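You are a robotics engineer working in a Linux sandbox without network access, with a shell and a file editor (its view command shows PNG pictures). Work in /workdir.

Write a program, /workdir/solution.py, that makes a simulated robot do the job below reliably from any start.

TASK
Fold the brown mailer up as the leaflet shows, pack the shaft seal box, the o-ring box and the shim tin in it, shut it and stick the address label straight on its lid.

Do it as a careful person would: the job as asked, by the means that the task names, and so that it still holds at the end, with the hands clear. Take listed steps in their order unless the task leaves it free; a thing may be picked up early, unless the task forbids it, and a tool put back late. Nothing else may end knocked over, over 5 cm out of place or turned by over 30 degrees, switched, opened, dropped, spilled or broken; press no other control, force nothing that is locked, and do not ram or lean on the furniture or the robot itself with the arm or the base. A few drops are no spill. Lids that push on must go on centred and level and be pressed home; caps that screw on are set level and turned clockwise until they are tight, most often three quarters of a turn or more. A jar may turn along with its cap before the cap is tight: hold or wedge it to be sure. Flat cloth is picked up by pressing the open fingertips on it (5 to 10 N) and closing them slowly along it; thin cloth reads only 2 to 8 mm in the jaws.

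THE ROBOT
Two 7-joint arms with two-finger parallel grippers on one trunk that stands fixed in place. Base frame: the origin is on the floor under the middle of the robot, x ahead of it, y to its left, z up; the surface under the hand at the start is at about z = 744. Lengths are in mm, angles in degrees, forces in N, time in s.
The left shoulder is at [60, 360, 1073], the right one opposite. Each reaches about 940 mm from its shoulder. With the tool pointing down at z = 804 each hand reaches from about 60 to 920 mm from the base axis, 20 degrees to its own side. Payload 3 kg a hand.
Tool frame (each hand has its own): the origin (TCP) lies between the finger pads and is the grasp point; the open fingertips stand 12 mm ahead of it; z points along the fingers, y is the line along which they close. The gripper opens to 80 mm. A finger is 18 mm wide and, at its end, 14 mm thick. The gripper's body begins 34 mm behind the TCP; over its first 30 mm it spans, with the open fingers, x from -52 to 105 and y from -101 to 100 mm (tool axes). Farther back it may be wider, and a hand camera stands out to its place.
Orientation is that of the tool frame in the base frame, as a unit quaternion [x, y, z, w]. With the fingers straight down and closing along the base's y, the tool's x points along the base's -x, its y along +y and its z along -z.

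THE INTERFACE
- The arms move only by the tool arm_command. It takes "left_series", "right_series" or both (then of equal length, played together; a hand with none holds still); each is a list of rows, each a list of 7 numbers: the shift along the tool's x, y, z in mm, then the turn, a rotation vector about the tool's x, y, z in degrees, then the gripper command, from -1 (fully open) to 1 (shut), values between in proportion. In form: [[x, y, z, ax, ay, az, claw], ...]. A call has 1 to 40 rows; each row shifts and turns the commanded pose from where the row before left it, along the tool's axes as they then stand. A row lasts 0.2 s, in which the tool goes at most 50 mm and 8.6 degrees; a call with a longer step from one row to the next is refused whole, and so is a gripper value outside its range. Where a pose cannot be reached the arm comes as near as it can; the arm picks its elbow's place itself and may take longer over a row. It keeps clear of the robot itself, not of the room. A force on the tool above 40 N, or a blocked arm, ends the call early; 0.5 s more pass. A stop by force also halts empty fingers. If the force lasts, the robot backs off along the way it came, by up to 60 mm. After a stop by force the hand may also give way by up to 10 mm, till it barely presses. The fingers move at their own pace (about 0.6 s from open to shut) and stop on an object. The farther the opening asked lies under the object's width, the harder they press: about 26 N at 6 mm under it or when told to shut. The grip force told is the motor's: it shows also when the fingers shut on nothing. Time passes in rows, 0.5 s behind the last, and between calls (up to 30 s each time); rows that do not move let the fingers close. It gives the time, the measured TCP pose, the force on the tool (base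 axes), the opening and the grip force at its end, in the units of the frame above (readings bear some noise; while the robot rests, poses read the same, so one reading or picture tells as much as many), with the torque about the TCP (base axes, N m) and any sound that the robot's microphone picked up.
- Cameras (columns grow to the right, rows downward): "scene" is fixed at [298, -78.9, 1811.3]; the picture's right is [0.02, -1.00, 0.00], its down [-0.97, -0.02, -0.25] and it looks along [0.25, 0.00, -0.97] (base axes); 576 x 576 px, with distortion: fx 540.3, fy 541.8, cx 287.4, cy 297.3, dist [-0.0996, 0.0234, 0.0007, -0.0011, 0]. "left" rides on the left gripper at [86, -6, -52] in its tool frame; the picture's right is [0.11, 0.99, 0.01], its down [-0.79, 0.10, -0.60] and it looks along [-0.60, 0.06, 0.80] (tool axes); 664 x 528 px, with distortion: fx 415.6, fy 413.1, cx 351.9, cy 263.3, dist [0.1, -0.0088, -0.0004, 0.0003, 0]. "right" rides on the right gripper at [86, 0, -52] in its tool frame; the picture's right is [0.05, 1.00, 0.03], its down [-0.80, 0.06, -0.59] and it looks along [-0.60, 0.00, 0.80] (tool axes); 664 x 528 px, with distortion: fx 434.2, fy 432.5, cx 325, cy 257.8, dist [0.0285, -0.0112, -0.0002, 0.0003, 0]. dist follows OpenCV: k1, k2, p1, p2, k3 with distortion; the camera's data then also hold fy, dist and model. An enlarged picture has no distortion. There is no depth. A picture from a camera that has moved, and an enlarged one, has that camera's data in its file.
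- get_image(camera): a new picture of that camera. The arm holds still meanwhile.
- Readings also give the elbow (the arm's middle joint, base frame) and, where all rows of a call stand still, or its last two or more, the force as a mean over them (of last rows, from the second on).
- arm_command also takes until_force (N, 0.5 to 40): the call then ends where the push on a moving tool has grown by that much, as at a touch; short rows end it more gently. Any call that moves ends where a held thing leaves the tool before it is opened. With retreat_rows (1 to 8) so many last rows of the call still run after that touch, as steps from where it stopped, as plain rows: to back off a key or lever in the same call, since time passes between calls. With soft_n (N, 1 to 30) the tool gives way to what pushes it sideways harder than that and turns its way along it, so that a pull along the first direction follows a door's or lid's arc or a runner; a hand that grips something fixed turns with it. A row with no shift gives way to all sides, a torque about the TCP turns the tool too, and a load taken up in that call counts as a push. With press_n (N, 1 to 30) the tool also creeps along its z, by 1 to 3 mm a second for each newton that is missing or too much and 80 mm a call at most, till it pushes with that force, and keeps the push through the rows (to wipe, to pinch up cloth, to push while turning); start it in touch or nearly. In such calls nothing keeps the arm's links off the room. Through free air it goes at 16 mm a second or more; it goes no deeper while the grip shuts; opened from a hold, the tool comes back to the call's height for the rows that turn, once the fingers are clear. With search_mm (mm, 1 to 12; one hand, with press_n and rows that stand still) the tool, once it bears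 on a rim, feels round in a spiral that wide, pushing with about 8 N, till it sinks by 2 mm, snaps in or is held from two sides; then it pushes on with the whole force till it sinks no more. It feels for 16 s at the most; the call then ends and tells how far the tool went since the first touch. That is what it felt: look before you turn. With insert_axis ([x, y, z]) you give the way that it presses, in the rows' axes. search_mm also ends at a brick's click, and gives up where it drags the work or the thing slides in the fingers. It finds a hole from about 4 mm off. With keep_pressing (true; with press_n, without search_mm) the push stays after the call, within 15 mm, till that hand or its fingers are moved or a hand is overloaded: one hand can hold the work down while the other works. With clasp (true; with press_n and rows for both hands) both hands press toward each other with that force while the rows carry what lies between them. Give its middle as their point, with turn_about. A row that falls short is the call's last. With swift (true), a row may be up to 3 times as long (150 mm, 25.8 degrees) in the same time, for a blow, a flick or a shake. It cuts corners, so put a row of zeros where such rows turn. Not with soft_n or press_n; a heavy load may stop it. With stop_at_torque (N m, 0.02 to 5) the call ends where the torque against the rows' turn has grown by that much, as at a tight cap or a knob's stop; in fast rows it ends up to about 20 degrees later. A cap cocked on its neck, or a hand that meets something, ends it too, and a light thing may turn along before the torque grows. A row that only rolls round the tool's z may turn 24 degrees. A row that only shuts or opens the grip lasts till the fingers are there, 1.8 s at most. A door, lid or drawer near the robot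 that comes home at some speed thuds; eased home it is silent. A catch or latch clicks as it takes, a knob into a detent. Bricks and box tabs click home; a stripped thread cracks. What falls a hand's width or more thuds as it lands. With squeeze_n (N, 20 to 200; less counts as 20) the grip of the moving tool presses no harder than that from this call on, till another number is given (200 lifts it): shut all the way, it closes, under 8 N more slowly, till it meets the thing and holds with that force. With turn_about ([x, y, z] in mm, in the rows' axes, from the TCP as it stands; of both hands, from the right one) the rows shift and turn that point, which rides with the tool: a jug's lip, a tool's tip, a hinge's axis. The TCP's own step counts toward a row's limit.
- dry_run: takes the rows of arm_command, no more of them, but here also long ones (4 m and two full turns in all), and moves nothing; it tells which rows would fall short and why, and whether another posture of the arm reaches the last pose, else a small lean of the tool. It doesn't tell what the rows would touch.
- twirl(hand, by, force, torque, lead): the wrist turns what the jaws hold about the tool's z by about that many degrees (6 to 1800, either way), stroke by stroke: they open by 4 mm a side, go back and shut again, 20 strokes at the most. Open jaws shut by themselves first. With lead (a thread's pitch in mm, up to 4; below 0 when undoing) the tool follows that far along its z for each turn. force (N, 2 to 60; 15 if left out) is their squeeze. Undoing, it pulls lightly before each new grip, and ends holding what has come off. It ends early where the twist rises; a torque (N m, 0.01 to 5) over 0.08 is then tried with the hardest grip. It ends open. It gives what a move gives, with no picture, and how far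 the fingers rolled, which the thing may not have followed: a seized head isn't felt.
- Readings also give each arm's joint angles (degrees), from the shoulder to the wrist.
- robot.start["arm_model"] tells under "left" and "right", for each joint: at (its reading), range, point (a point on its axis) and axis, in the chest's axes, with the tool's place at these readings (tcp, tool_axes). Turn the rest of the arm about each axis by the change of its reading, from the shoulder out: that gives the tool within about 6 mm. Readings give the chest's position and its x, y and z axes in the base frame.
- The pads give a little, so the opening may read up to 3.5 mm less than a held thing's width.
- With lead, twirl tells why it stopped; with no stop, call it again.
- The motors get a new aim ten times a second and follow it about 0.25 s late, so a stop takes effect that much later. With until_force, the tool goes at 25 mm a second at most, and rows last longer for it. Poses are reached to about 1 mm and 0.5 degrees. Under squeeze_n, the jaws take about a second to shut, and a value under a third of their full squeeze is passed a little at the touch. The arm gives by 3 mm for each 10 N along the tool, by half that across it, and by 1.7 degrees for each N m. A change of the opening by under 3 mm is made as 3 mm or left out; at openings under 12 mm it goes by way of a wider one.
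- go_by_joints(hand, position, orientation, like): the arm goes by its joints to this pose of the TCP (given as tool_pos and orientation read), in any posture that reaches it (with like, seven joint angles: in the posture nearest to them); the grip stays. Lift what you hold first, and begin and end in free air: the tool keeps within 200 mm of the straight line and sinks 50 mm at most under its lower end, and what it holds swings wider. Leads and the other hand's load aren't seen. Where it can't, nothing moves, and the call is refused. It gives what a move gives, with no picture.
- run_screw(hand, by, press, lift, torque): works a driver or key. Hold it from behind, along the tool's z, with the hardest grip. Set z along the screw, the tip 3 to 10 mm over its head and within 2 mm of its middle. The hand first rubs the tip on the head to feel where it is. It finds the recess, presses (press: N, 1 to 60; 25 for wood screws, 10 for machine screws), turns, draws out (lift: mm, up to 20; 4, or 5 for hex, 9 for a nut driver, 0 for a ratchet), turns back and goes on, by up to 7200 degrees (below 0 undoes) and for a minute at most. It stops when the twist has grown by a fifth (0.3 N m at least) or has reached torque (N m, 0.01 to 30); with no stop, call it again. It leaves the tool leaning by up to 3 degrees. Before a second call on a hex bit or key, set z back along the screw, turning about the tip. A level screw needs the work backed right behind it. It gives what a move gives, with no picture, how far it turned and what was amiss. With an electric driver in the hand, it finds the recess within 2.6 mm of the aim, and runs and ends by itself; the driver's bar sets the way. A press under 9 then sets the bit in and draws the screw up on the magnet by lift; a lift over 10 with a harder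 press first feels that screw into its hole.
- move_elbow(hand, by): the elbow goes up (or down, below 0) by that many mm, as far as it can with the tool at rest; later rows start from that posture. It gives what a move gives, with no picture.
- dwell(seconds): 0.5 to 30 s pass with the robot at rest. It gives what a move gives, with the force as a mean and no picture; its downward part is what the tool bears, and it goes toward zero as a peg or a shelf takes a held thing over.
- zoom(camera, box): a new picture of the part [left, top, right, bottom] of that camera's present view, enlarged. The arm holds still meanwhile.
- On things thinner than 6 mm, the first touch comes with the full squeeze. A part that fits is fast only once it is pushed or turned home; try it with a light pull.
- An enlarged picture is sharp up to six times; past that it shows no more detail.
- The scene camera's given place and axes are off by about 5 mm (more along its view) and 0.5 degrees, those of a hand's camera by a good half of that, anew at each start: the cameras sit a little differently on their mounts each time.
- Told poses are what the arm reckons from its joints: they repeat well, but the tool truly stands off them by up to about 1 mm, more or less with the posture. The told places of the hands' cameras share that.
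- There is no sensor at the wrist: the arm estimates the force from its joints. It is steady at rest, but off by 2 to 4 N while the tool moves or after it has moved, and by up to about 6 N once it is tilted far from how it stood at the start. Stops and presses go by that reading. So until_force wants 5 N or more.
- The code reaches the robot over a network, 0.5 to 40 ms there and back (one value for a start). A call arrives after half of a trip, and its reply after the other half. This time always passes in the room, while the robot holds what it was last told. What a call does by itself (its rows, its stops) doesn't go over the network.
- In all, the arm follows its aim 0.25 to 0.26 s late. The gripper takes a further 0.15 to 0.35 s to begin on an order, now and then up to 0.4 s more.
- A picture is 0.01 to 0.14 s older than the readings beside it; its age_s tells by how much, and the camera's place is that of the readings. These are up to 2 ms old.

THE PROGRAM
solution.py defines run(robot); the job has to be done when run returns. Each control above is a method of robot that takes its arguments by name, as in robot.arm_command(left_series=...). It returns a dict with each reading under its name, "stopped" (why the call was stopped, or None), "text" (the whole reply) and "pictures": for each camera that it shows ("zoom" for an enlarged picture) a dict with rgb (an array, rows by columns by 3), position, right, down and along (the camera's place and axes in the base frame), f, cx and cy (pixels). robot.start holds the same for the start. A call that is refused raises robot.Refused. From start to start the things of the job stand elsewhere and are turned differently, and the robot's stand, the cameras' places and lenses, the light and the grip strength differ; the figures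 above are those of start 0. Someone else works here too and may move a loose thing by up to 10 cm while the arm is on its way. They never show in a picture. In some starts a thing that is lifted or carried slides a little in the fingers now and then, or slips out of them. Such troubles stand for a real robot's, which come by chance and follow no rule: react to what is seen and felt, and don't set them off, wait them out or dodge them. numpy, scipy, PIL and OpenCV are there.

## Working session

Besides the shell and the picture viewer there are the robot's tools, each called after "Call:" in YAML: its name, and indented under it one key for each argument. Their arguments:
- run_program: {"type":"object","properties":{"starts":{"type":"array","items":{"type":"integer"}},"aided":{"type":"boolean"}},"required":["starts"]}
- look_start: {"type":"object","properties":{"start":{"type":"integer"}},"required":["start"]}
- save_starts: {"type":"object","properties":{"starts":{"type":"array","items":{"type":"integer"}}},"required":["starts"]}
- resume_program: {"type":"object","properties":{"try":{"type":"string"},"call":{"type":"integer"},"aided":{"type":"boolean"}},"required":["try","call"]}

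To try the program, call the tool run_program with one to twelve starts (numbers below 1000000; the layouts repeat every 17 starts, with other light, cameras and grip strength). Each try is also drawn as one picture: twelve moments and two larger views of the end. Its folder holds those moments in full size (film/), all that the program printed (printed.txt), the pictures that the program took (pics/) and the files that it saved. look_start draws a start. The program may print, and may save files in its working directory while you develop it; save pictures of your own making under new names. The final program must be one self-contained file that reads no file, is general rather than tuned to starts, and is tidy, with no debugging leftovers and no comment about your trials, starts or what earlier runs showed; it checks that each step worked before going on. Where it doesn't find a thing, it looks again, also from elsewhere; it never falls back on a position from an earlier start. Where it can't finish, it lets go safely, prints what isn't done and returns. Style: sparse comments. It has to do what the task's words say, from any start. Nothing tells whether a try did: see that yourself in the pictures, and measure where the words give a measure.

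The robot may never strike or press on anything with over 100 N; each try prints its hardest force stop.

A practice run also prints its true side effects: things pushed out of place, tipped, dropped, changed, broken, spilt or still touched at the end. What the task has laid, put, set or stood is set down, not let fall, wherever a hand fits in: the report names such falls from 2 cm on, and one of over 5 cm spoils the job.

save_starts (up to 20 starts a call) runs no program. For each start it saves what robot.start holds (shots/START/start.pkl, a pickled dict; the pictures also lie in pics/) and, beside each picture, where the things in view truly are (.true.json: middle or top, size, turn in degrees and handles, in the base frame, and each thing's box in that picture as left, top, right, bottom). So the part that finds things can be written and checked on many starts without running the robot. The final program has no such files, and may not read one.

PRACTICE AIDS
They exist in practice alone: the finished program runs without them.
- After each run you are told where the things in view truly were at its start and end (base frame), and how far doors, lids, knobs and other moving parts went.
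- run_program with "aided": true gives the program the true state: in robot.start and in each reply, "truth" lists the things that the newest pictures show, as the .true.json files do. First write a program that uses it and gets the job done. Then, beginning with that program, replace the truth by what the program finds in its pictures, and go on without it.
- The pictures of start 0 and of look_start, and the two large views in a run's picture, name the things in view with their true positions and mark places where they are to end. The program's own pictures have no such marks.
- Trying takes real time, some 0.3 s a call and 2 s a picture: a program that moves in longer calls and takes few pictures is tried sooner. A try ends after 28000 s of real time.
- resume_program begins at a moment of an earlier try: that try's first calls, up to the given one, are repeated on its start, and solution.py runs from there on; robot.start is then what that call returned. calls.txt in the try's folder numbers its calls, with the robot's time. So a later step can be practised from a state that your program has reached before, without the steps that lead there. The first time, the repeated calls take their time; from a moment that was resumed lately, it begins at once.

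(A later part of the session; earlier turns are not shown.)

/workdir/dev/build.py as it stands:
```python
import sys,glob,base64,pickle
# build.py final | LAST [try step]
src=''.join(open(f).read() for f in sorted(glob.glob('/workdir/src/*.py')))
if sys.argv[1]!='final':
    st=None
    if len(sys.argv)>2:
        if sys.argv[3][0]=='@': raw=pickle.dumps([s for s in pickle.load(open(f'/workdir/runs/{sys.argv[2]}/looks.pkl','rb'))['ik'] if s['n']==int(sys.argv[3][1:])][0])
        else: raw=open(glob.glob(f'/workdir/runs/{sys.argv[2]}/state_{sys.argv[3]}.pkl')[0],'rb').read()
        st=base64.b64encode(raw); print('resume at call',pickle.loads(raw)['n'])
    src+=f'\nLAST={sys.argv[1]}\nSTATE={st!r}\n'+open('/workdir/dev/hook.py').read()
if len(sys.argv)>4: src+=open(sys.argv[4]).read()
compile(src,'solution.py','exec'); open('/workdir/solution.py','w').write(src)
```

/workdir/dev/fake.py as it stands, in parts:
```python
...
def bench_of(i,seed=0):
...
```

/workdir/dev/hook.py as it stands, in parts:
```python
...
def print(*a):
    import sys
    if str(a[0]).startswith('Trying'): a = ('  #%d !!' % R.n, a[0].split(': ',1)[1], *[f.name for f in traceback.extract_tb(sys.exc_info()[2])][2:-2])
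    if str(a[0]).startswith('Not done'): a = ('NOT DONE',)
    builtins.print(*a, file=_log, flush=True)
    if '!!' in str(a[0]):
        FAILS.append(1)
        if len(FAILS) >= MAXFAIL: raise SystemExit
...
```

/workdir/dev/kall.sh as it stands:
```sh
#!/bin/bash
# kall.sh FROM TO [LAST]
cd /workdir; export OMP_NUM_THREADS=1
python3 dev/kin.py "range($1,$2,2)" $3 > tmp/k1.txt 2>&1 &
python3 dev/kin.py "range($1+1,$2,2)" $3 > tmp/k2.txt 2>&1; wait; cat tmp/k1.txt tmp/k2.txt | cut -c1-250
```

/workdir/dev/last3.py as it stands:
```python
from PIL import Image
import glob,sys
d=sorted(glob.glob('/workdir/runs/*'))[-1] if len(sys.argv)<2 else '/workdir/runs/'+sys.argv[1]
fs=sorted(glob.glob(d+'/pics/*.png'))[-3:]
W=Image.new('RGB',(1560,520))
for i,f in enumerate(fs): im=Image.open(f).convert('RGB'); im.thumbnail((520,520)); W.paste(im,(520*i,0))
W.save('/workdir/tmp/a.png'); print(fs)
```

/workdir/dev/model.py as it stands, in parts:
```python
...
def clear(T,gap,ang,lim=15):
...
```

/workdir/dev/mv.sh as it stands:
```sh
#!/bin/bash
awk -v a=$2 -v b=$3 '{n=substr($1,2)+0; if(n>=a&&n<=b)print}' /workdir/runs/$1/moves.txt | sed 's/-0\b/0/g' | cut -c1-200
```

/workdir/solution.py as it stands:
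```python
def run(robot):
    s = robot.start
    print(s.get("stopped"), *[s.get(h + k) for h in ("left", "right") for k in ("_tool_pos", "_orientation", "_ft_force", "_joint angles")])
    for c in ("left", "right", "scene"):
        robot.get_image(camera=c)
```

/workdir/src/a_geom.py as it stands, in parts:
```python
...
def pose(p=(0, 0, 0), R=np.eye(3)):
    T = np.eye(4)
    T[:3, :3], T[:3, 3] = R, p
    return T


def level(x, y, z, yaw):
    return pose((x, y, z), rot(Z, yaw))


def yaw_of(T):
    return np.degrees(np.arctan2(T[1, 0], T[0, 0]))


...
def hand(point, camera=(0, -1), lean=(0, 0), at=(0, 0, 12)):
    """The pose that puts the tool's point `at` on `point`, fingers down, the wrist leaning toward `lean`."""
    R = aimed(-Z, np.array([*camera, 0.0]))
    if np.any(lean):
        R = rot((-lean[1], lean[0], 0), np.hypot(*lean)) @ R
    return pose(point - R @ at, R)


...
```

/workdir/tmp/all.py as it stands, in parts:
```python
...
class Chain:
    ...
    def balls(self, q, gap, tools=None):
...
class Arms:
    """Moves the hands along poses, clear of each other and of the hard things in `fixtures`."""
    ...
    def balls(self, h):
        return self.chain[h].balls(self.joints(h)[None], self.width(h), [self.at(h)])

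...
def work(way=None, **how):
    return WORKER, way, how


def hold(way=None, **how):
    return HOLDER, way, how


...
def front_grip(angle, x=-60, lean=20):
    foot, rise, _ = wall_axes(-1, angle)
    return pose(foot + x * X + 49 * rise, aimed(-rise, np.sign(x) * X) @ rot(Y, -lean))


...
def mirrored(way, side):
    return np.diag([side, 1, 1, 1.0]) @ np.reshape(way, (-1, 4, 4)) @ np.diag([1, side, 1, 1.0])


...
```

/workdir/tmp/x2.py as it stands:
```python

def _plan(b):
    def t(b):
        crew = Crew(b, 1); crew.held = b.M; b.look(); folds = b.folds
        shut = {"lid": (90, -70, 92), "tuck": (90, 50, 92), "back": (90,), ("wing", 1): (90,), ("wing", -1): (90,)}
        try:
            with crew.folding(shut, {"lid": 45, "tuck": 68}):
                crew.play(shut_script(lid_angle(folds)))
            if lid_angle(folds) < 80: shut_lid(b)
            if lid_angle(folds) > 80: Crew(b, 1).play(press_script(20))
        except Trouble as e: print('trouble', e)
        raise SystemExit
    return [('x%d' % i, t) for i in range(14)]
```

```bash
cd /workdir && export OMP_NUM_THREADS=1 && python3 dev/last3.py; cat > tmp/cl.py <<'EOF'
exec(open('/workdir/dev/fake.py').read())
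b=bench_of(9); A=b.arms
T={'left':pose([358.8,-4.4,815.4],Rotation.from_quat([0.75,0.652,0.074,0.084]).as_matrix()),'right':pose([415.3,-78.2,762.7],Rotation.from_quat([-0.648,0.745,0.101,0.119]).as_matrix())}
q={'left':[-21.0,42.7,66.4,139.8,-85.3,44.2,13.6],'right':[-41.8,59.5,58.1,139.6,-96.1,29.3,11.1]}
a,c=[A.chain[h].balls(np.array([q[h]]),80,[T[h]])[0] for h in HANDS]
D=np.linalg.norm(a[:,None,:3]-c[None,:,:3],axis=2)-a[:,None,3]-c[None,:,3]
for k in np.argsort(D.ravel())[:5]: print(np.unravel_index(k,D.shape),D.ravel()[k])
EOF
python3 tmp/cl.py; sed -n 1,49p src/d_scripts.py; for r in "095_start152 104 108" "101_start161 111 115" "086_start109 114 123"; do set -- $r; echo $1; dev/mv.sh $1 $2 $3 | cut -c1-120; done
```

```text
['/workdir/runs/116_start830000/pics/116_left.png', '/workdir/runs/116_start830000/pics/117_right.png', '/workdir/runs/116_start830000/pics/118_scene.png']
(np.int64(21), np.int64(17)) 16.887590212289155
(np.int64(1), np.int64(21)) 20.524664595845493
(np.int64(2), np.int64(21)) 21.397488683289147
(np.int64(0), np.int64(21)) 23.587253765185316
(np.int64(12), np.int64(21)) 28.78350992578524


# ---------------------------------------------------------------- manoeuvres
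# A script lists the moves of two hands in the mailer's frame, with the worker on the right and the
# holder on the left. For the other side it is mirrored.

WORKER, HOLDER = range(2)
LOOK = (None, None, {})


def work(way=None, **how):
    return WORKER, way, how


def hold(way=None, **how):
    return HOLDER, way, how


def wall_axes(end, angle):
    """Of the front (-1) or back (1) wall: its foot, the way up it, and its inner normal."""
    c, s = cs(angle)
    return 59.0 * end * Y, np.array([0, end * c, s]), np.array([0, -end * s, c])


def lid_frame(lid, wall=88):
    return pose(59 * Y, rot(X, wall)) @ pose(63 * Y, rot(X, lid))


def tuck_frame(lid, tuck, wall=88):
    return lid_frame(lid, wall) @ pose(114.4 * Y, rot(X, tuck))


def front_grip(angle, x=-60, lean=20):
    foot, rise, _ = wall_axes(-1, angle)
    return pose(foot + x * X + 49 * rise, aimed(-rise, np.sign(x) * X) @ rot(Y, -lean))


SIDE_GRIP = hand((-89.7, -33, 40), lean=(0, -20))
UPRIGHT_GRIP = hand((-89.7, -20, 40), (0, 1))


def press_down(T):
    return [hold([up(T, 60), up(T, 8)]), hold(up(T, -6), mm=3)]


def leave(grip):
    return [hold(grip), hold(gap=40, rest=3), hold(back(grip, 55), mm=20, free=True)]


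095_start152
#104  l(-5,26,4) f(-4,2,24) g80 j25 R(55,-77,36) f(1,0,-5) g80 j42 M(0,0,0)/1 t0 F24
#105  l(-6,26,4) f(-4,3,24) g80 j25 R(55,-37,57) f(2,-3,2) g80 j45 M(0,1,0)/1 t0 F72
#106  l(-6,27,5) f(-2,2,6) g80 j25 R(54,-37,53) f(3,1,0) g80 j38 M(-2,6,0)/3 t1 F63
#107  L(-6,27,4) f(0,3,21) g80 j24 R(52,-37,50) f(1,0,2) g80 j31 M(-2,6,0)/3 t0 F61
#108  l(-6,27,4) f(0,3,21) g80 j24 R(52,-46,47) f(2,-1,0) g60 j31 M(-2,6,0)/3 t0 
101_start161
#111  l(-7,26,4) f(-4,0,23) g80 j27 R(55,-76,35) f(0,-3,-4) g80 j48 M(-1,-1,0)/0 t0 F26
#112  l(-7,26,4) f(-4,0,24) g80 j27 R(55,-37,55) f(1,-6,1) g80 j47 M(-1,-1,0)/0 t0 F73
#113  l(-7,27,5) f(0,1,4) g79 j27 R(55,-37,53) f(1,-2,-2) g80 j48 M(-1,2,0)/1 t1 F67
#114  L(-7,27,4) f(-4,2,22) g79 j26 R(53,-38,50) f(-1,-2,0) g80 j42 M(-1,2,0)/1 t0 F65
#115  l(-7,27,4) f(-4,2,22) g79 j26 R(52,-47,46) f(-1,-1,-1) g60 j43 M(-1,2,0)/1 t0 
086_start109
#114  l(-7,27,4) f(-3,1,17) g80 j22 R(55,-76,37) f(3,0,-4) g80 j40 M(0,1,0)/1 t0 F25
#115  l(-7,27,4) f(-2,2,16) g79 j22 R(54,-36,57) f(2,-2,0) g80 j45 M(0,2,0)/1 t0 F72
#116  l(-6,28,5) f(0,2,3) g79 j22 R(55,-37,54) f(2,1,-1) g80 j43 M(0,6,1)/3 t1 F64
#117  L(-7,28,4) f(-1,4,22) g79 j21 R(51,-38,50) f(0,0,-2) g80 j38 M(-1,7,0)/4 t0 F59
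#118  l(-7,28,4) f(-1,5,22) g79 j21 R(52,-47,46) f(0,-1,-2) g60 j39 M(-1,7,0)/4 t0 
#119  l(-7,28,4) f(-1,5,22) g79 j21 R(51,-56,43) f(-2,-2,0) g41 j39 M(-1,7,0)/4 t0 
#120  l(-7,28,4) f(-1,4,22) g79 j21 R(52,-65,39) f(0,0,-1) g20 j39 M(-1,7,0)/4 t0 
#121  l(-6,27,5) f(-1,0,2) g80 j22 R(51,-70,38) f(0,4,5) g3 j40 M(1,6,0)/2 t0 F66
#122  L(-6,27,4) f(0,1,18) g79 j21 R(51,-72,38) f(-5,7,11) g3 j40 M(1,5,0)/2 t0 
#123  L(-231,79,149) f(-1,0,1) g80 j35 r(52,-72,38) f(2,4,14) g3 j40 M(3,4,0)/2 t0 
```

View /workdir/tmp/a.png

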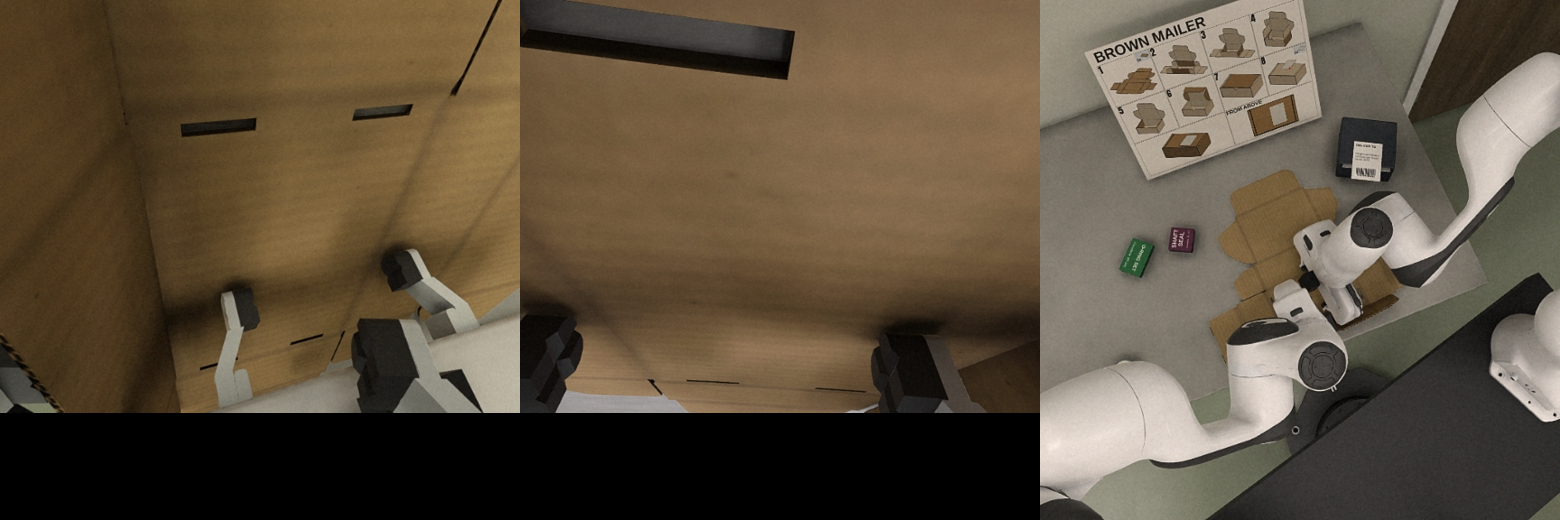

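```bash
cd /workdir && grep -n "^class Crew" -A125 src/e_bench.py; grep -n "^def hand" -A14 src/a_geom.py; grep -n "^def arc" -A5 src/*.py; grep -n "^def mirror" -A8 src/*.py;  grep -n "^def back_lift_script" -A50 src/d_scripts.py
```

```text
450:class Crew:
451-    """Both hands at work on one side of the mailer: 1 for its right, -1 for its left."""
452-
453-    def __init__(self, bench, side):
454-        self.bench, self.side = bench, side
455-        self.hands = HANDS[::-side]
456-        self.held = None
457-
458-    def play(self, script):
459-        for role, way, how in script:
460-            if role is None:
461-                self.bench.look()
462-                continue
463-            how = dict(how)
464-            frame = self.held if role == HOLDER and self.held is not None else self.bench.M
465-            way = None if way is None else frame @ mirrored(way, self.side)
466-            if how.pop("free", False):
467-                self.held = None
468-            if how.pop("far", False):
469-                self.bench.travel(self.hands[role], way[0], **how)
470-            else:
471-                self.bench.arms.go(self.hands[role], way, **how)
472-
473-    def approach(self, grip):
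474-        return key_moments([hold(back(grip, 50), gap=70)], self.side)
475-
476-    def reach_cost(self, grip):
477-        return self.bench.rate(self.bench.M[None], self.approach(grip))[0]
478-
479-    def take(self, grip, script, later=(), press=0, **bent):
480-        """Takes the mailer at grip() and carries it to where the script and some later moments are easiest."""
481-        bench, partner = self.bench, Crew(self.bench, -self.side)
482-        if self.reach_cost(grip()) > partner.reach_cost(grip()) + 8:
483-            partner.take(grip, [], self.approach(grip()), **bent)
484-            partner.play(leave(partner.grip))
485-            bench.doubtful.update({name: (60, 95) for name in bent})
486-        moments = key_moments([hold(grip(), gap=0)] + script, self.side)
487-        place, _ = bench.best_place([*moments, *self.approach(grip()), *later])
488-        bench.clear_for(bench.route(place), moments)
489-        self.carry(grip, place)
490-        bench.folds.update(bent)
491-        self.play([hold(up(self.grip, -press)), LOOK])
492-
493-    def carry(self, grip, place):
494-        bench, holder = self.bench, self.hands[HOLDER]
495-        self.rest(WORKER)
496-        self.play([hold(back(grip(), 50), gap=70, far=True), LOOK])
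497-        self.grip, self.front = grip(), bench.folds["front"]
498-        self.play([hold([back(self.grip, 50), self.grip], mm=25), hold(gap=0, rest=3)])
499-        require(1 < bench.arms.width(holder) < 14, "the mailer's wall is not gripped")
500-        self.held = bench.M
501-        if np.abs(np.concatenate(step(bench.M, place))).max() > 5:
502-            tools = bench.route(place) @ mirrored(self.grip, self.side)
503-            bench.arms.go(holder, [*up(tools, 3), tools[-1]], mm=12, deg=3)
504-            self.held = bench.M = place
505-            require(bench.arms.width(holder) > 1, "the mailer slipped out")
506-            self.rest(WORKER)
507-
508-    def rest(self, role):
509-        self.bench.travel(self.hands[role], self.bench.ready(self.hands[role]), 80)
510-
511-    @contextmanager
512-    def folding(self, expected, *mishaps):
513-        """Afterwards, stands back and measures the folds; `expected` gives each one's usual angle and its range."""
514-        try:
515-            yield
516-        finally:
517-            self.bench.doubtful.update({name: angles[1:] for name, angles in expected.items() if angles[1:]})
518-        self.bench.folds.update({name: angles[0] for name, angles in expected.items()})
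519-        for role in (WORKER, HOLDER)[:1 if self.held is not None else 2]:
520-            self.rest(role)
521-        self.bench.look(*mishaps)
121:def hand(point, camera=(0, -1), lean=(0, 0), at=(0, 0, 12)):
122-    """The pose that puts the tool's point `at` on `point`, fingers down, the wrist leaning toward `lean`."""
123-    R = aimed(-Z, np.array([*camera, 0.0]))
124-    if np.any(lean):
125-        R = rot((-lean[1], lean[0], 0), np.hypot(*lean)) @ R
126-    return pose(point - R @ at, R)
127-
128-
129-class Slab:
130-    """A convex outline in the xy plane, extruded from z = low to high."""
131-
132-    def __init__(self, outline, low, high, pitch=6):
133-        P = np.array(outline, float)
134-        P = P[cv2.convexHull(P.astype(np.float32), returnPoints=False).ravel()]
135-        foot, top = (np.c_[P, np.full(len(P), z)] for z in (low, high))
src/a_geom.py:111:def arc(f, a, b, pitch=8):
src/a_geom.py-112-    return [f(v) for v in np.linspace(a, b, 1 + max(1, int(np.ceil(abs(b - a) / pitch))))[1:]]
src/a_geom.py-113-
src/a_geom.py-114-
src/a_geom.py-115-def aimed(z, x):
src/a_geom.py-116-    z = unit(z)
src/d_scripts.py:329:def mirrored(way, side):
src/d_scripts.py-330-    return np.diag([side, 1, 1, 1.0]) @ np.reshape(way, (-1, 4, 4)) @ np.diag([1, side, 1, 1.0])
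src/d_scripts.py-331-
src/d_scripts.py-332-
src/d_scripts.py-333-def key_moments(script, side):
src/d_scripts.py-334-    """A few distinct moments of a script, each with the hands' poses and openings."""
src/d_scripts.py-335-    names = HANDS[::-side]
src/d_scripts.py-336-    poses, gaps, moments = {}, dict.fromkeys(HANDS, 0), []
src/d_scripts.py-337-
79:def back_lift_script(front):
80-    """Tips the blank up by its front wall, gets a finger under the lid and lifts it."""
81-    def lift(angle, clear=0):
82-        c, s = cs(np.interp(angle, [30, 80], [58, 35]))
83-        R = aimed((-s, 0, -c), -Y) @ rot(Z, -np.interp(angle, [0, 20, 90, 100], [0, 25, 90, 100]))
84-        point = 59 * Y + rot(X, angle) @ [np.interp(angle, [20, 70], [68, 56]) + clear, 196, -1.5]
85-        return pose(point - R @ [0, -40, -2], R)
86-
87-    press, grip = hand((-45, -18, 1.5), lean=(0, -12), at=(9, 0, 12)), front_grip(front, lean=-5)
88-    return [work(up(lift(13, 50), 110), gap=80, far=True), work(shift(lift(13, 50), y=25)),
89-            hold(tipped(grip, -226, 130), deg=4), work([lift(13, 35), lift(13)], mm=20), hold(up(grip, 1), deg=3),
90-            hold(gap=50, rest=4), hold(back(grip, 60), mm=15, free=True),
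91-            hold([up(hand((-80, -40, 0), (-1, -1)), 130), up(press, 120)], gap=80),
92-            hold(up(press, 25)), hold(up(press, -7), mm=4),
93-            work(arc(lift, 13, 100, 6), rest=12),
94-            work(arc(lift, 100, 40, 6) + [lift(40, 40), up(lift(40, 50), 70)]), hold(up(press, 110))]
95-
96-
97-def back_over_script(angle, over):
98-    """Lays the back wall over the floor and presses its crease."""
99-    def point(angle, reach, off=0):
100-        return 59 * Y + rot(X, angle) @ [45, reach, -off]
101-
102-    def push(angle, reach=218):
103-        return hand(point(angle, reach), (1, 0), (10, np.interp(angle, [90, 148], [0, 32])), (0, -40, 12))
104-
105-    def root(angle, reach=56, off=1.5, lean=25):
106-        return hand(point(angle, reach, off), (1, 0), (5, lean), (0, 14, 12))
107-
108-    def ease(angle):
109-        return root(angle, 215, lean=np.interp(angle, [80, 125], [10, 32]))
110-
111-    press, low = hand((-190, 0, 1.5), (-1, 0)), angle - 8
112-    return [hold(up(press, 100), gap=80, far=True), work(up(push(low + 2, 245), 70), gap=80, far=True), LOOK,
113-            *press_down(press), work([push(low + 2, 245), push(low - 1, 232), push(low)]),
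114-            work(arc(push, low, 148, 5)), work(root(143, 140, lean=32), mm=15), work(gap=0),
115-            work([root(133, 64, 3, 30), root(133)], mm=15), work(arc(root, 133, over, 2), rest=40),
116-            work(arc(root, over, 133, 5) + [root(133, 64, 3, 30), root(130, 140, lean=32), ease(125)], mm=15),
117-            work(arc(ease, 125, 80) + [up(ease(80), 50)]), hold(up(press, 100))]
118-
119-
120-def lid_forward_script(lid):
121-    """Pushes the lid forward, which stands the back wall upright again."""
122-    def push(angle):
123-        return hand(59 * Y + rot(X, angle) @ [45, 218, -1.5], (1, 0), (14, 0), (0, -20, 12))
124-
125-    low = 68 + 0.7 * min(lid, 0)
126-    return [work(shift(push(low), 0, 30, 60), gap=40, far=True), work(shift(push(low), 0, 30), mm=20),
127-            work(arc(push, low, 98, 4), rest=16),
128-            work(arc(push, 98, 80, 4) + [shift(push(80), 30, 0, 60)])]
129-
```

```bash
cd /workdir && cat > dev/x1.py <<'EOF'

def run(robot):
    A = Arms(robot); A.table = 700; rng = np.random.default_rng(0); S = {"M": level(392, -65, 747.2, -98)}; stops = []
    old = A.note
    def note(r):
        old(r)
        if r["stopped"]: stops.append(S.get("at", "") + "".join(re.findall(r"row (\d+) \((\w).* (\d+) N", r["stopped"])[0]))
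    A.note = note
    def upd():
        t = A.reading["truth"]; t = t["things"] if isinstance(t, dict) else t
        for m in t:
            if m["name"] == "brown mailer": S["M"] = level(*m["centre"][:2], 747.2, m["yaw"])
    def scoop(y, z, lean=26): return hand((55, y, z), (1, 0), (0, -lean), (0, 40, 12))
    def lift(angle, r=49, lean=None):
        c, s = np.multiply(cs(angle), r)
        return scoop(-59 - c, s, np.interp(angle, [40, 80], [26, 10]) if lean is None else lean)
    def pinch(angle, gap=0): return front_grip(angle, 55, np.interp(angle, [68, 90], [10, 0])) @ pose(-max(0, gap / 2 - 1.5) * Y)
    def W(at, way, **k): S["at"] = at; A.go("left", S["M"] @ S["d"] @ mirrored(way, -1), **k)
    def H(way, **k): S["at"] = "H"; A.go("right", S["M"] @ mirrored(way, -1), **k)
    def press(x): return hand((x, 80, 1.5), (-1, 0), (-18, -0.5), (9, 54, 12))
    def trials(name, n, f):
        for i in range(n):
            S["d"] = pose(rng.uniform(-1, 1, 3) * (i > 0)); k = len(stops); f()
            upd()
        print(name, stops, S["M"][:2, 3].round(), round(yaw_of(S["M"]))); stops.clear()
    def a(): W("t", pinch(68, 80)); W("b", [lift(64), lift(72)])
    trials("A", 25, a)
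    W("x", lift(45)); H([up(press(-15), 8), up(press(-45), 8)]); upd(); H(up(press(-45), -6), mm=3); W("x", lift(72))
    trials("far", 25, a)
EOF
cat src/*.py dev/x1.py > solution.py && python3 -c "import solution"
```

```text
(no output)
```

Call:
resume_program:
  try: "112_start830000"
  call: 91
  aided: true

```text
start 830000: the program ran to its end; ended at 300 s after 124 calls; force stops 7, the hardest at 66 N; side effects: so mailer is still touched; so mailer front is still touched; so mailer back is still touched; picture: runs/117_start830000/film.png
truly, at the start (base frame, mm): brown mailer middle [428.0, 21.0, 747.0], turned -133.0 degrees; shaft seal box middle [662.0, 98.0, 755.0], turned -39.0 degrees; brown mailer inside top [431.0, 19.0, 749.0], turned -133.0 degrees; o-ring box middle [685.0, 197.0, 754.0], turned 125.0 degrees; shim tin middle [496.0, 338.0, 754.0], turned -146.0 degrees; address label middle [561.0, -312.0, 821.0], turned -131.0 degrees; label feeder middle [592.0, -338.0, 783.0], turned -131.0 degrees; brown mailer tuck flap middle [622.0, -158.0, 747.0], turned to -0.0 degrees (shut 90.0, open 0.0); brown mailer left front ear middle [441.0, 167.0, 747.0], turned to -0.0 degrees (shut 90.0, open 0.0); brown mailer left inner wall middle [560.0, 164.0, 747.0], turned to 0.0 degrees (shut 90.0, open 0.0); brown mailer left wall top middle [536.0, 139.0, 747.0], turned to 0.0 degrees (shut 90.0, open 0.0); brown mailer right lid wing middle [489.0, -178.0, 747.0], turned to 0.0 degrees (shut 90.0, open 0.0); brown mailer lid middle [560.0, -100.0, 747.0], turned to -0.0 degrees (shut 90.0, open 0.0); brown mailer left outer wall middle [513.0, 113.0, 747.0], turned to -0.0 degrees (shut 90.0, open 0.0); mailer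 leaflet middle [870.0, -140.0, 878.0], turned -103.0 degrees; brown mailer left lid wing middle [632.0, -23.0, 747.0], turned to 0.0 degrees (shut 90.0, open 0.0)
truly, at the end (base frame, mm): brown mailer middle [448.0, -65.0, 747.0], turned -124.0 degrees; shaft seal box middle [662.0, 98.0, 755.0], turned -39.0 degrees; brown mailer inside top [451.0, -67.0, 749.0], turned -124.0 degrees; o-ring box middle [685.0, 197.0, 754.0], turned 125.0 degrees; address label middle [561.0, -313.0, 821.0], turned -131.0 degrees; brown mailer front wall middle [391.0, -26.0, 777.0], turned to 72.2 degrees (shut 90.0, open 0.0); brown mailer left front ear middle [457.0, 70.0, 776.0], turned to 0.2 degrees (shut 90.0, open 0.0); brown mailer back wall middle [523.0, -115.0, 747.0], turned to 0.0 degrees (shut 90.0, open 0.0); brown mailer right outer wall middle [378.0, -168.0, 747.0], turned to 0.4 degrees (shut 90.0, open 0.0); brown mailer left outer wall middle [518.0, 39.0, 747.0], turned to 0.0 degrees (shut 90.0, open 0.0); brown mailer right front ear middle [326.0, -123.0, 776.0], turned to -0.8 degrees (shut 90.0, open 0.0); brown mailer right wall top middle [359.0, -197.0, 748.0], turned to 0.2 degrees (shut 90.0, open 0.0); brown mailer left wall top middle [537.0, 68.0, 747.0], turned to -0.1 degrees (shut 90.0, open 0.0); brown mailer right inner wall middle [339.0, -226.0, 748.0], turned to -0.0 degrees (shut 90.0, open 0.0); brown mailer left back ear middle [587.0, -18.0, 747.0], turned to 0.2 degrees (shut 90.0, open 0.0); brown mailer left inner wall middle [557.0, 96.0, 747.0], turned to -0.0 degrees (shut 90.0, open 0.0)
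truly, parts that move: brown mailer tuck flap turns from 90 (shut) to 0 (open) degrees: -0 at the start, -0 to -0 on the way, -0 at the end; brown mailer left front ear turns from 90 (shut) to 0 (open) degrees: -0 at the start, -0 to 0.2 on the way, 0.2 at the end; brown mailer left inner wall turns from 90 (shut) to 0 (open) degrees: 0 at the start, 0 to 0 on the way, -0 at the end; brown mailer left wall top turns from 90 (shut) to 0 (open) degrees: 0 at the start, -0.1 to 0 on the way, -0.1 at the end; brown mailer right lid wing turns from 90 (shut) to 0 (open) degrees: 0 at the start, 0 to 0 on the way, 0 at the end; brown mailer lid turns from 90 (shut) to 0 (open) degrees: -0 at the start, -0 to 0.4 on the way, -0 at the end; brown mailer left outer wall turns from 90 (shut) to 0 (open) degrees: -0 at the start, -0 to 0.2 on the way, 0 at the end; brown mailer left lid wing turns from 90 (shut) to 0 (open) degrees: 0 at the start, 0 to 0 on the way, 0 at the end
A ['t4l66', 't4l40', 't4l40', 't4l40'] [442. -69.] -122
far ['t2l66', 't2l62', 'b3r40'] [448. -65.] -124
```

```bash
cd /workdir && python3 - <<'EOF'
s=open('dev/x1.py').read()
s=s[:s.index('    def a():')]+'''    def b(lean):
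        def f():
            W("t", lift(70, 37, lean), mm=4); W("p", pinch(68, 80)); W("b", [lift(70, 37, lean), lift(70, 49, lean)])
        return f
    W("x", lift(70, 49, 28)) if not S.update(d=pose()) else 0
    trials("B28", 45, b(28))
    def c(): W("d", [lift(a, np.interp(a, [20, 45], [56, 49]), 26) for a in (62, 54, 46, 38, 30)]); W("u", [lift(a, np.interp(a, [20, 45], [56, 49]), 26) for a in (38, 46, 54, 62, 70)])
    trials("arc", 15, c)
'''
open('dev/x2.py','w').write(s)
EOF
cat src/*.py dev/x2.py > solution.py && python3 -c "import solution"
```

```text
(no output)
```

Call:
resume_program:
  try: "112_start830000"
  call: 91
  aided: true

```text
start 830000: the program ran to its end; ended at 385 s after 169 calls; force stops 1, the hardest at 40 N; side effects: so mailer is still touched; so mailer front is still touched; picture: runs/118_start830000/film.png
truly, at the start (base frame, mm): brown mailer middle [428.0, 21.0, 747.0], turned -133.0 degrees; shaft seal box middle [662.0, 98.0, 755.0], turned -39.0 degrees; brown mailer inside top [431.0, 19.0, 749.0], turned -133.0 degrees; o-ring box middle [685.0, 197.0, 754.0], turned 125.0 degrees; shim tin middle [496.0, 338.0, 754.0], turned -146.0 degrees; address label middle [561.0, -312.0, 821.0], turned -131.0 degrees; label feeder middle [592.0, -338.0, 783.0], turned -131.0 degrees; brown mailer tuck flap middle [622.0, -158.0, 747.0], turned to -0.0 degrees (shut 90.0, open 0.0); brown mailer left front ear middle [441.0, 167.0, 747.0], turned to -0.0 degrees (shut 90.0, open 0.0); brown mailer left inner wall middle [560.0, 164.0, 747.0], turned to 0.0 degrees (shut 90.0, open 0.0); brown mailer left wall top middle [536.0, 139.0, 747.0], turned to 0.0 degrees (shut 90.0, open 0.0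); brown mailer right lid wing middle [489.0, -178.0, 747.0], turned to 0.0 degrees (shut 90.0, open 0.0); brown mailer lid middle [560.0, -100.0, 747.0], turned to -0.0 degrees (shut 90.0, open 0.0); brown mailer left outer wall middle [513.0, 113.0, 747.0], turned to -0.0 degrees (shut 90.0, open 0.0); mailer leaflet middle [870.0, -140.0, 878.0], turned -103.0 degrees; brown mailer left lid wing middle [632.0, -23.0, 747.0], turned to 0.0 degrees (shut 90.0, open 0.0)
truly, at the end (base frame, mm): brown mailer middle [444.0, -60.0, 749.0], turned -125.0 degrees; shaft seal box middle [662.0, 98.0, 755.0], turned -39.0 degrees; brown mailer inside top [447.0, -63.0, 751.0], turned -125.0 degrees; o-ring box middle [685.0, 197.0, 754.0], turned 125.0 degrees; shim tin middle [496.0, 338.0, 754.0], turned -146.0 degrees; address label middle [561.0, -313.0, 821.0], turned -131.0 degrees; brown mailer front wall middle [383.0, -18.0, 777.0], turned to 61.1 degrees (shut 90.0, open 0.0); brown mailer left front ear middle [451.0, 76.0, 779.0], turned to 0.2 degrees (shut 90.0, open 0.0); brown mailer right outer wall middle [371.0, -162.0, 747.0], turned to 1.5 degrees (shut 90.0, open 0.0); brown mailer back wall middle [518.0, -113.0, 749.0], turned to -0.1 degrees (shut 90.0, open 0.0); brown mailer right front ear middle [316.0, -113.0, 773.0], turned to 0.1 degrees (shut 90.0, open 0.0); brown mailer left outer wall middle [517.0, 41.0, 753.0], turned to 0.0 degrees (shut 90.0, open 0.0); brown mailer right wall top middle [351.0, -190.0, 747.0], turned to 1.2 degrees (shut 90.0, open 0.0); brown mailer left wall top middle [537.0, 70.0, 753.0], turned to -0.0 degrees (shut 90.0, open 0.0); brown mailer right inner wall middle [331.0, -218.0, 748.0], turned to 0.3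 degrees (shut 90.0, open 0.0); brown mailer left inner wall middle [557.0, 98.0, 754.0], turned to -0.0 degrees (shut 90.0, open 0.0)
truly, parts that move: brown mailer tuck flap turns from 90 (shut) to 0 (open) degrees: -0 at the start, -0 to -0 on the way, -0 at the end; brown mailer left front ear turns from 90 (shut) to 0 (open) degrees: -0 at the start, -0 to 0.2 on the way, 0.2 at the end; brown mailer left inner wall turns from 90 (shut) to 0 (open) degrees: 0 at the start, 0 to 0 on the way, -0 at the end; brown mailer left wall top turns from 90 (shut) to 0 (open) degrees: 0 at the start, 0 to 0 on the way, -0 at the end; brown mailer right lid wing turns from 90 (shut) to 0 (open) degrees: 0 at the start, 0 to 0 on the way, 0 at the end; brown mailer lid turns from 90 (shut) to 0 (open) degrees: -0 at the start, -0 to -0 on the way, -0 at the end; brown mailer left outer wall turns from 90 (shut) to 0 (open) degrees: -0 at the start, -0 to -0 on the way, 0 at the end; brown mailer left lid wing turns from 90 (shut) to 0 (open) degrees: 0 at the start, 0 to 0 on the way, 0 at the end
B28 ['p3r40'] [433. -69.] -122
arc [] [444. -60.] -125
```

```bash
cd /workdir && export OMP_NUM_THREADS=1 && dev/ed <<'EOF'
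@@@
    def scoop(y, z, lean=26):
        return hand((55, y, z), (1, 0), (0, -lean), (0, 40, 12))

    def lift(angle):
        c, s = np.multiply(cs(angle), np.interp(angle, [20, 45], [56, 49]))
        return scoop(-59 - c, s, np.interp(angle, [40, 80], [26, 10]))
===
    def scoop(y, z):  # leans more than the raised wall, whose edge would otherwise catch on the pad
        return hand((55, y, z), (1, 0), (0, -26), (0, 40, 12))

    def lift(angle, reach=49):
        c, s = np.multiply(cs(angle), np.interp(angle, [20, 45], [56, reach]))
        return scoop(-59 - c, s)
@@@
work(arc(lift, 20, 72)),
            *[work(pinch(68, gap), gap=gap) for gap in (80, 60, 40, 20)]
===
work(arc(lift, 20, 72)), work(lift(71, 37), mm=2.5),
            *[work(pinch(68, gap), gap=gap, deg=2) for gap in (80, 60, 40, 20)]
@@@
            hold(up(press, 25)), hold(up(press, -7), mm=4),
===
            hold(up(press, 25)), hold([up(press, 5), up(press, -7)], mm=(4, 2)),
@@@
hold(up(T, -6), mm=3)]
===
hold(up(T, -6), mm=2)]
EOF
python3 dev/build.py final && awk 'length>120' solution.py; dev/kall.sh 17 34 2 | cut -c1-110 | grep -E "FAIL|miss|HIT| r-?[0-9]|Error|Trace"; python3 dev/build.py 13 && python3 -c "import solution" && echo ok
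```

```text
26 t269 e16 J.0.1a r5 label6l(-164,-83,14)r(159,80,14) .2 c30(440,10,-90) c30(440,10,-90)aa
30 t238 e12 JJ.0.1a r5 label13l(-160,81,10)r(165,-84,11) .2a
ok
```

Call:
run_program:
  starts: [830000,829994,829999,829991,829995,829996,829997,830001,830002,830003]
  aided: true

```text
start 830000: the program ran to its end; ended at 1000 s after 668 calls; force stops 0; side effects: none; picture: runs/119_start830000/film.png
truly, at the start (base frame, mm): brown mailer middle [428.0, 21.0, 747.0], turned -133.0 degrees; shaft seal box middle [662.0, 98.0, 755.0], turned -39.0 degrees; brown mailer inside top [431.0, 19.0, 749.0], turned -133.0 degrees; o-ring box middle [685.0, 197.0, 754.0], turned 125.0 degrees; shim tin middle [496.0, 338.0, 754.0], turned -146.0 degrees; address label middle [561.0, -312.0, 821.0], turned -131.0 degrees; label feeder middle [592.0, -338.0, 783.0], turned -131.0 degrees; brown mailer tuck flap middle [622.0, -158.0, 747.0], turned to -0.0 degrees (shut 90.0, open 0.0); brown mailer left front ear middle [441.0, 167.0, 747.0], turned to -0.0 degrees (shut 90.0, open 0.0); brown mailer left inner wall middle [560.0, 164.0, 747.0], turned to 0.0 degrees (shut 90.0, open 0.0); brown mailer left wall top middle [536.0, 139.0, 747.0], turned to 0.0 degrees (shut 90.0, open 0.0); brown mailer right lid wing middle [489.0, -178.0, 747.0], turned to 0.0 degrees (shut 90.0, open 0.0); brown mailer lid middle [560.0, -100.0, 747.0], turned to -0.0 degrees (shut 90.0, open 0.0); brown mailer left outer wall middle [513.0, 113.0, 747.0], turned to -0.0 degrees (shut 90.0, open 0.0); mailer leaflet middle [870.0, -140.0, 878.0], turned -103.0 degrees; brown mailer left lid wing middle [632.0, -23.0, 747.0], turned to 0.0 degrees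 (shut 90.0, open 0.0)
truly, at the end (base frame, mm): brown mailer middle [527.0, 38.0, 747.0], turned -106.0 degrees; address label middle [522.0, 18.0, 810.0], turned -106.0 degrees; label feeder middle [592.0, -338.0, 783.0], turned -131.0 degrees; brown mailer left wall top middle [552.0, 124.0, 811.0], turned to 80.2 degrees (shut 90.0, open 0.0); brown mailer right wall top middle [503.0, -49.0, 811.0], turned to 82.1 degrees (shut 90.0, open 0.0); brown mailer left outer wall middle [553.0, 127.0, 779.0], turned to 89.6 degrees (shut 90.0, open 0.0); brown mailer left lid wing middle [550.0, 117.0, 784.0], turned to 89.1 degrees (shut 90.0, open 0.0); brown mailer left inner wall middle [551.0, 121.0, 780.0], turned to 99.0 degrees (shut 90.0, open 0.0); brown mailer right outer wall middle [502.0, -52.0, 779.0], turned to 89.6 degrees (shut 90.0, open 0.0); brown mailer right lid wing middle [505.0, -42.0, 784.0], turned to 89.1 degrees (shut 90.0, open 0.0); brown mailer right inner wall middle [504.0, -46.0, 780.0], turned to 97.2 degrees (shut 90.0, open 0.0); brown mailer lid middle [527.0, 37.0, 808.0], turned to 91.1 degrees (shut 90.0, open 0.0); brown mailer front wall middle [470.0, 54.0, 778.0], turned to 89.2 degrees (shut 90.0, open 0.0); brown mailer tuck flap middle [473.0, 53.0, 777.0], turned to 88.5 degrees (shut 90.0, open 0.0); brown mailer back wall middle [583.0, 22.0, 779.0], turned to 91.2 degrees (shut 90.0, open 0.0); mailer leaflet middle [870.0, -140.0, 878.0], turned -103.0 degrees
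truly, parts that move: brown mailer tuck flap turns from 90 (shut) to 0 (open) degrees: -0 at the start, -1.2 to 133.6 on the way, 88.5 at the end; brown mailer left front ear turns from 90 (shut) to 0 (open) degrees: -0 at the start, -0 to 152.7 on the way, 89.5 at the end; brown mailer left inner wall turns from 90 (shut) to 0 (open) degrees: 0 at the start, 0 to 110.1 on the way, 99 at the end; brown mailer left wall top turns from 90 (shut) to 0 (open) degrees: 0 at the start, -0.2 to 98.4 on the way, 80.2 at the end; brown mailer right lid wing turns from 90 (shut) to 0 (open) degrees: 0 at the start, 0 to 148.4 on the way, 89.1 at the end; brown mailer lid turns from 90 (shut) to 0 (open) degrees: -0 at the start, -116.1 to 91.5 on the way, 91.1 at the end; brown mailer left outer wall turns from 90 (shut) to 0 (open) degrees: -0 at the start, -0 to 90.4 on the way, 89.6 at the end; brown mailer left lid wing turns from 90 (shut) to 0 (open) degrees: 0 at the start, -0.4 to 154.2 on the way, 89.1 at the end

start 829994: the program ran to its end; ended at 1165 s after 774 calls; force stops 0; side effects: none; picture: runs/119_start829994/film.png
truly, at the start (base frame, mm): brown mailer middle [557.0, -10.0, 749.0], turned 43.0 degrees; shaft seal box middle [350.0, 300.0, 757.0], turned 124.0 degrees; brown mailer inside top [555.0, -7.0, 751.0], turned 43.0 degrees; o-ring box middle [480.0, 341.0, 757.0], turned 1.0 degrees; shim tin middle [562.0, 287.0, 757.0], turned 91.0 degrees; address label middle [513.0, -346.0, 823.0], turned -117.0 degrees; brown mailer right lid wing middle [513.0, 194.0, 749.0], turned to 0.0 degrees (shut 90.0, open 0.0); brown mailer left front ear middle [533.0, -155.0, 749.0], turned to -0.0 degrees (shut 90.0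, open 0.0); brown mailer front wall middle [619.0, -77.0, 749.0], turned to 0.0 degrees (shut 90.0, open 0.0); brown mailer tuck flap middle [378.0, 184.0, 749.0], turned to -0.0 degrees (shut 90.0, open 0.0); brown mailer left outer wall middle [466.0, -95.0, 749.0], turned to -0.0 degrees (shut 90.0, open 0.0); brown mailer lid middle [436.0, 122.0, 749.0], turned to -0.0 degrees (shut 90.0, open 0.0); brown mailer left wall top middle [440.0, -119.0, 749.0], turned to 0.0 degrees (shut 90.0, open 0.0); brown mailer right back ear middle [582.0, 134.0, 749.0], turned to 0.0 degrees (shut 90.0, open 0.0); mailer leaflet middle [840.0, -211.0, 881.0], turned -95.0 degrees; brown mailer left inner wall middle [415.0, -142.0, 749.0], turned to 0.0 degrees (shut 90.0, open 0.0)
truly, at the end (base frame, mm): brown mailer middle [500.0, -51.0, 749.0], turned -105.0 degrees; address label middle [494.0, -70.0, 812.0], turned -106.0 degrees; label feeder middle [549.0, -364.0, 785.0], turned -117.0 degrees; brown mailer left wall top middle [524.0, 36.0, 813.0], turned to 81.8 degrees (shut 90.0, open 0.0); brown mailer right wall top middle [476.0, -138.0, 813.0], turned to 80.8 degrees (shut 90.0, open 0.0); brown mailer left front ear middle [492.0, 44.0, 780.0], turned to 89.5 degrees (shut 90.0, open 0.0); brown mailer left outer wall middle [525.0, 39.0, 781.0], turned to 89.6 degrees (shut 90.0, open 0.0); brown mailer left lid wing middle [523.0, 28.0, 787.0], turned to 89.4 degrees (shut 90.0, open 0.0); brown mailer left inner wall middle [523.0, 32.0, 782.0], turned to 97.5 degrees (shut 90.0, open 0.0); brown mailer right outer wall middle [475.0, -141.0, 781.0], turned to 89.6 degrees (shut 90.0, open 0.0); brown mailer right lid wing middle [479.0, -130.0,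 787.0], turned to 90.5 degrees (shut 90.0, open 0.0); brown mailer right inner wall middle [477.0, -135.0, 782.0], turned to 98.5 degrees (shut 90.0, open 0.0); brown mailer right front ear middle [444.0, -129.0, 780.0], turned to 89.5 degrees (shut 90.0, open 0.0); brown mailer lid middle [500.0, -51.0, 810.0], turned to 91.2 degrees (shut 90.0, open 0.0); brown mailer front wall middle [443.0, -36.0, 781.0], turned to 89.3 degrees (shut 90.0, open 0.0); brown mailer tuck flap middle [446.0, -36.0, 780.0], turned to 88.3 degrees (shut 90.0, open 0.0)
truly, parts that move: brown mailer right lid wing turns from 90 (shut) to 0 (open) degrees: 0 at the start, 0 to 153.9 on the way, 90.5 at the end; brown mailer left front ear turns from 90 (shut) to 0 (open) degrees: -0 at the start, -0 to 152.4 on the way, 89.5 at the end; brown mailer front wall turns from 90 (shut) to 0 (open) degrees: 0 at the start, 0 to 127.2 on the way, 89.3 at the end; brown mailer tuck flap turns from 90 (shut) to 0 (open) degrees: -0 at the start, -0.1 to 133.3 on the way, 88.3 at the end; brown mailer left outer wall turns from 90 (shut) to 0 (open) degrees: -0 at the start, -0.2 to 90.4 on the way, 89.6 at the end; brown mailer lid turns from 90 (shut) to 0 (open) degrees: -0 at the start, -116.2 to 91.5 on the way, 91.2 at the end; brown mailer left wall top turns from 90 (shut) to 0 (open) degrees: 0 at the start, -0.2 to 99.1 on the way, 81.8 at the end; brown mailer right back ear turns from 90 (shut) to 0 (open) degrees: 0 at the start, -31.9 to 151.5 on the way, 89.5 at the end

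start 829999: the program ran to its end; ended at 988 s after 640 calls; force stops 0; side effects: none; picture: runs/119_start829999/film.png
truly, at the start (base frame, mm): brown mailer middle [427.0, 191.0, 745.0], turned -91.0 degrees; shaft seal box middle [556.0, 434.0, 752.0], turned 62.0 degrees; brown mailer inside top [431.0, 191.0, 746.0], turned -91.0 degrees; o-ring box middle [361.0, 470.0, 751.0], turned 55.0 degrees; shim tin middle [445.0, 505.0, 752.0], turned -96.0 degrees; address label middle [456.0, -200.0, 818.0], turned -78.0 degrees; brown mailer right lid wing middle [606.0, 83.0, 745.0], turned to 0.0 degrees (shut 90.0, open 0.0); brown mailer right back ear middle [515.0, 74.0, 745.0], turned to 0.0 degrees (shut 90.0, open 0.0); brown mailer left inner wall middle [428.0, 385.0, 745.0], turned to 0.0 degrees (shut 90.0, open 0.0); brown mailer left wall top middle [428.0, 350.0, 745.0], turned to 0.0 degrees (shut 90.0, open 0.0); label feeder middle [496.0, -191.0, 781.0], turned -78.0 degrees; brown mailer lid middle [606.0, 189.0, 745.0], turned to -0.0 degrees (shut 90.0, open 0.0); brown mailer tuck flap middle [691.0, 188.0, 745.0], turned to -0.0 degrees (shut 90.0, open 0.0); brown mailer right inner wall middle [425.0, -4.0, 745.0], turned to 0.0 degrees (shut 90.0, open 0.0); brown mailer right wall top middle [425.0, 31.0, 745.0], turned to 0.0 degrees (shut 90.0, open 0.0); brown mailer right outer wall middle [425.0, 66.0, 745.0], turned to -0.0 degrees (shut 90.0, open 0.0)
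truly, at the end (base frame, mm): brown mailer middle [525.0, 39.0, 745.0], turned -105.0 degrees; address label middle [519.0, 21.0, 807.0], turned -105.0 degrees; label feeder middle [496.0, -191.0, 781.0], turned -78.0 degrees; brown mailer left wall top middle [549.0, 126.0, 808.0], turned to 84.9 degrees (shut 90.0, open 0.0); brown mailer right wall top middle [501.0, -48.0, 808.0], turned to 79.6 degrees (shut 90.0, open 0.0); brown mailer left outer wall middle [550.0, 130.0, 776.0], turned to 89.6 degrees (shut 90.0, open 0.0); brown mailer left lid wing middle [548.0, 119.0, 782.0], turned to 89.1 degrees (shut 90.0, open 0.0); brown mailer left inner wall middle [548.0, 123.0, 777.0], turned to 94.5 degrees (shut 90.0, open 0.0); brown mailer right outer wall middle [500.0, -51.0, 776.0], turned to 89.7 degrees (shut 90.0, open 0.0); brown mailer right lid wing middle [504.0, -40.0, 782.0], turned to 90.4 degrees (shut 90.0, open 0.0); brown mailer right inner wall middle [502.0, -44.0, 778.0], turned to 99.6 degrees (shut 90.0, open 0.0); brown mailer lid middle [526.0, 39.0, 805.0], turned to 91.3 degrees (shut 90.0, open 0.0); brown mailer front wall middle [468.0, 55.0, 776.0], turned to 89.4 degrees (shut 90.0, open 0.0); brown mailer tuck flap middle [471.0, 54.0, 775.0], turned to 88.3 degrees (shut 90.0, open 0.0); brown mailer back wall middle [581.0, 24.0, 776.0], turned to 91.0 degrees (shut 90.0, open 0.0); mailer leaflet middle [873.0, 226.0, 876.0], turned -84.0 degrees
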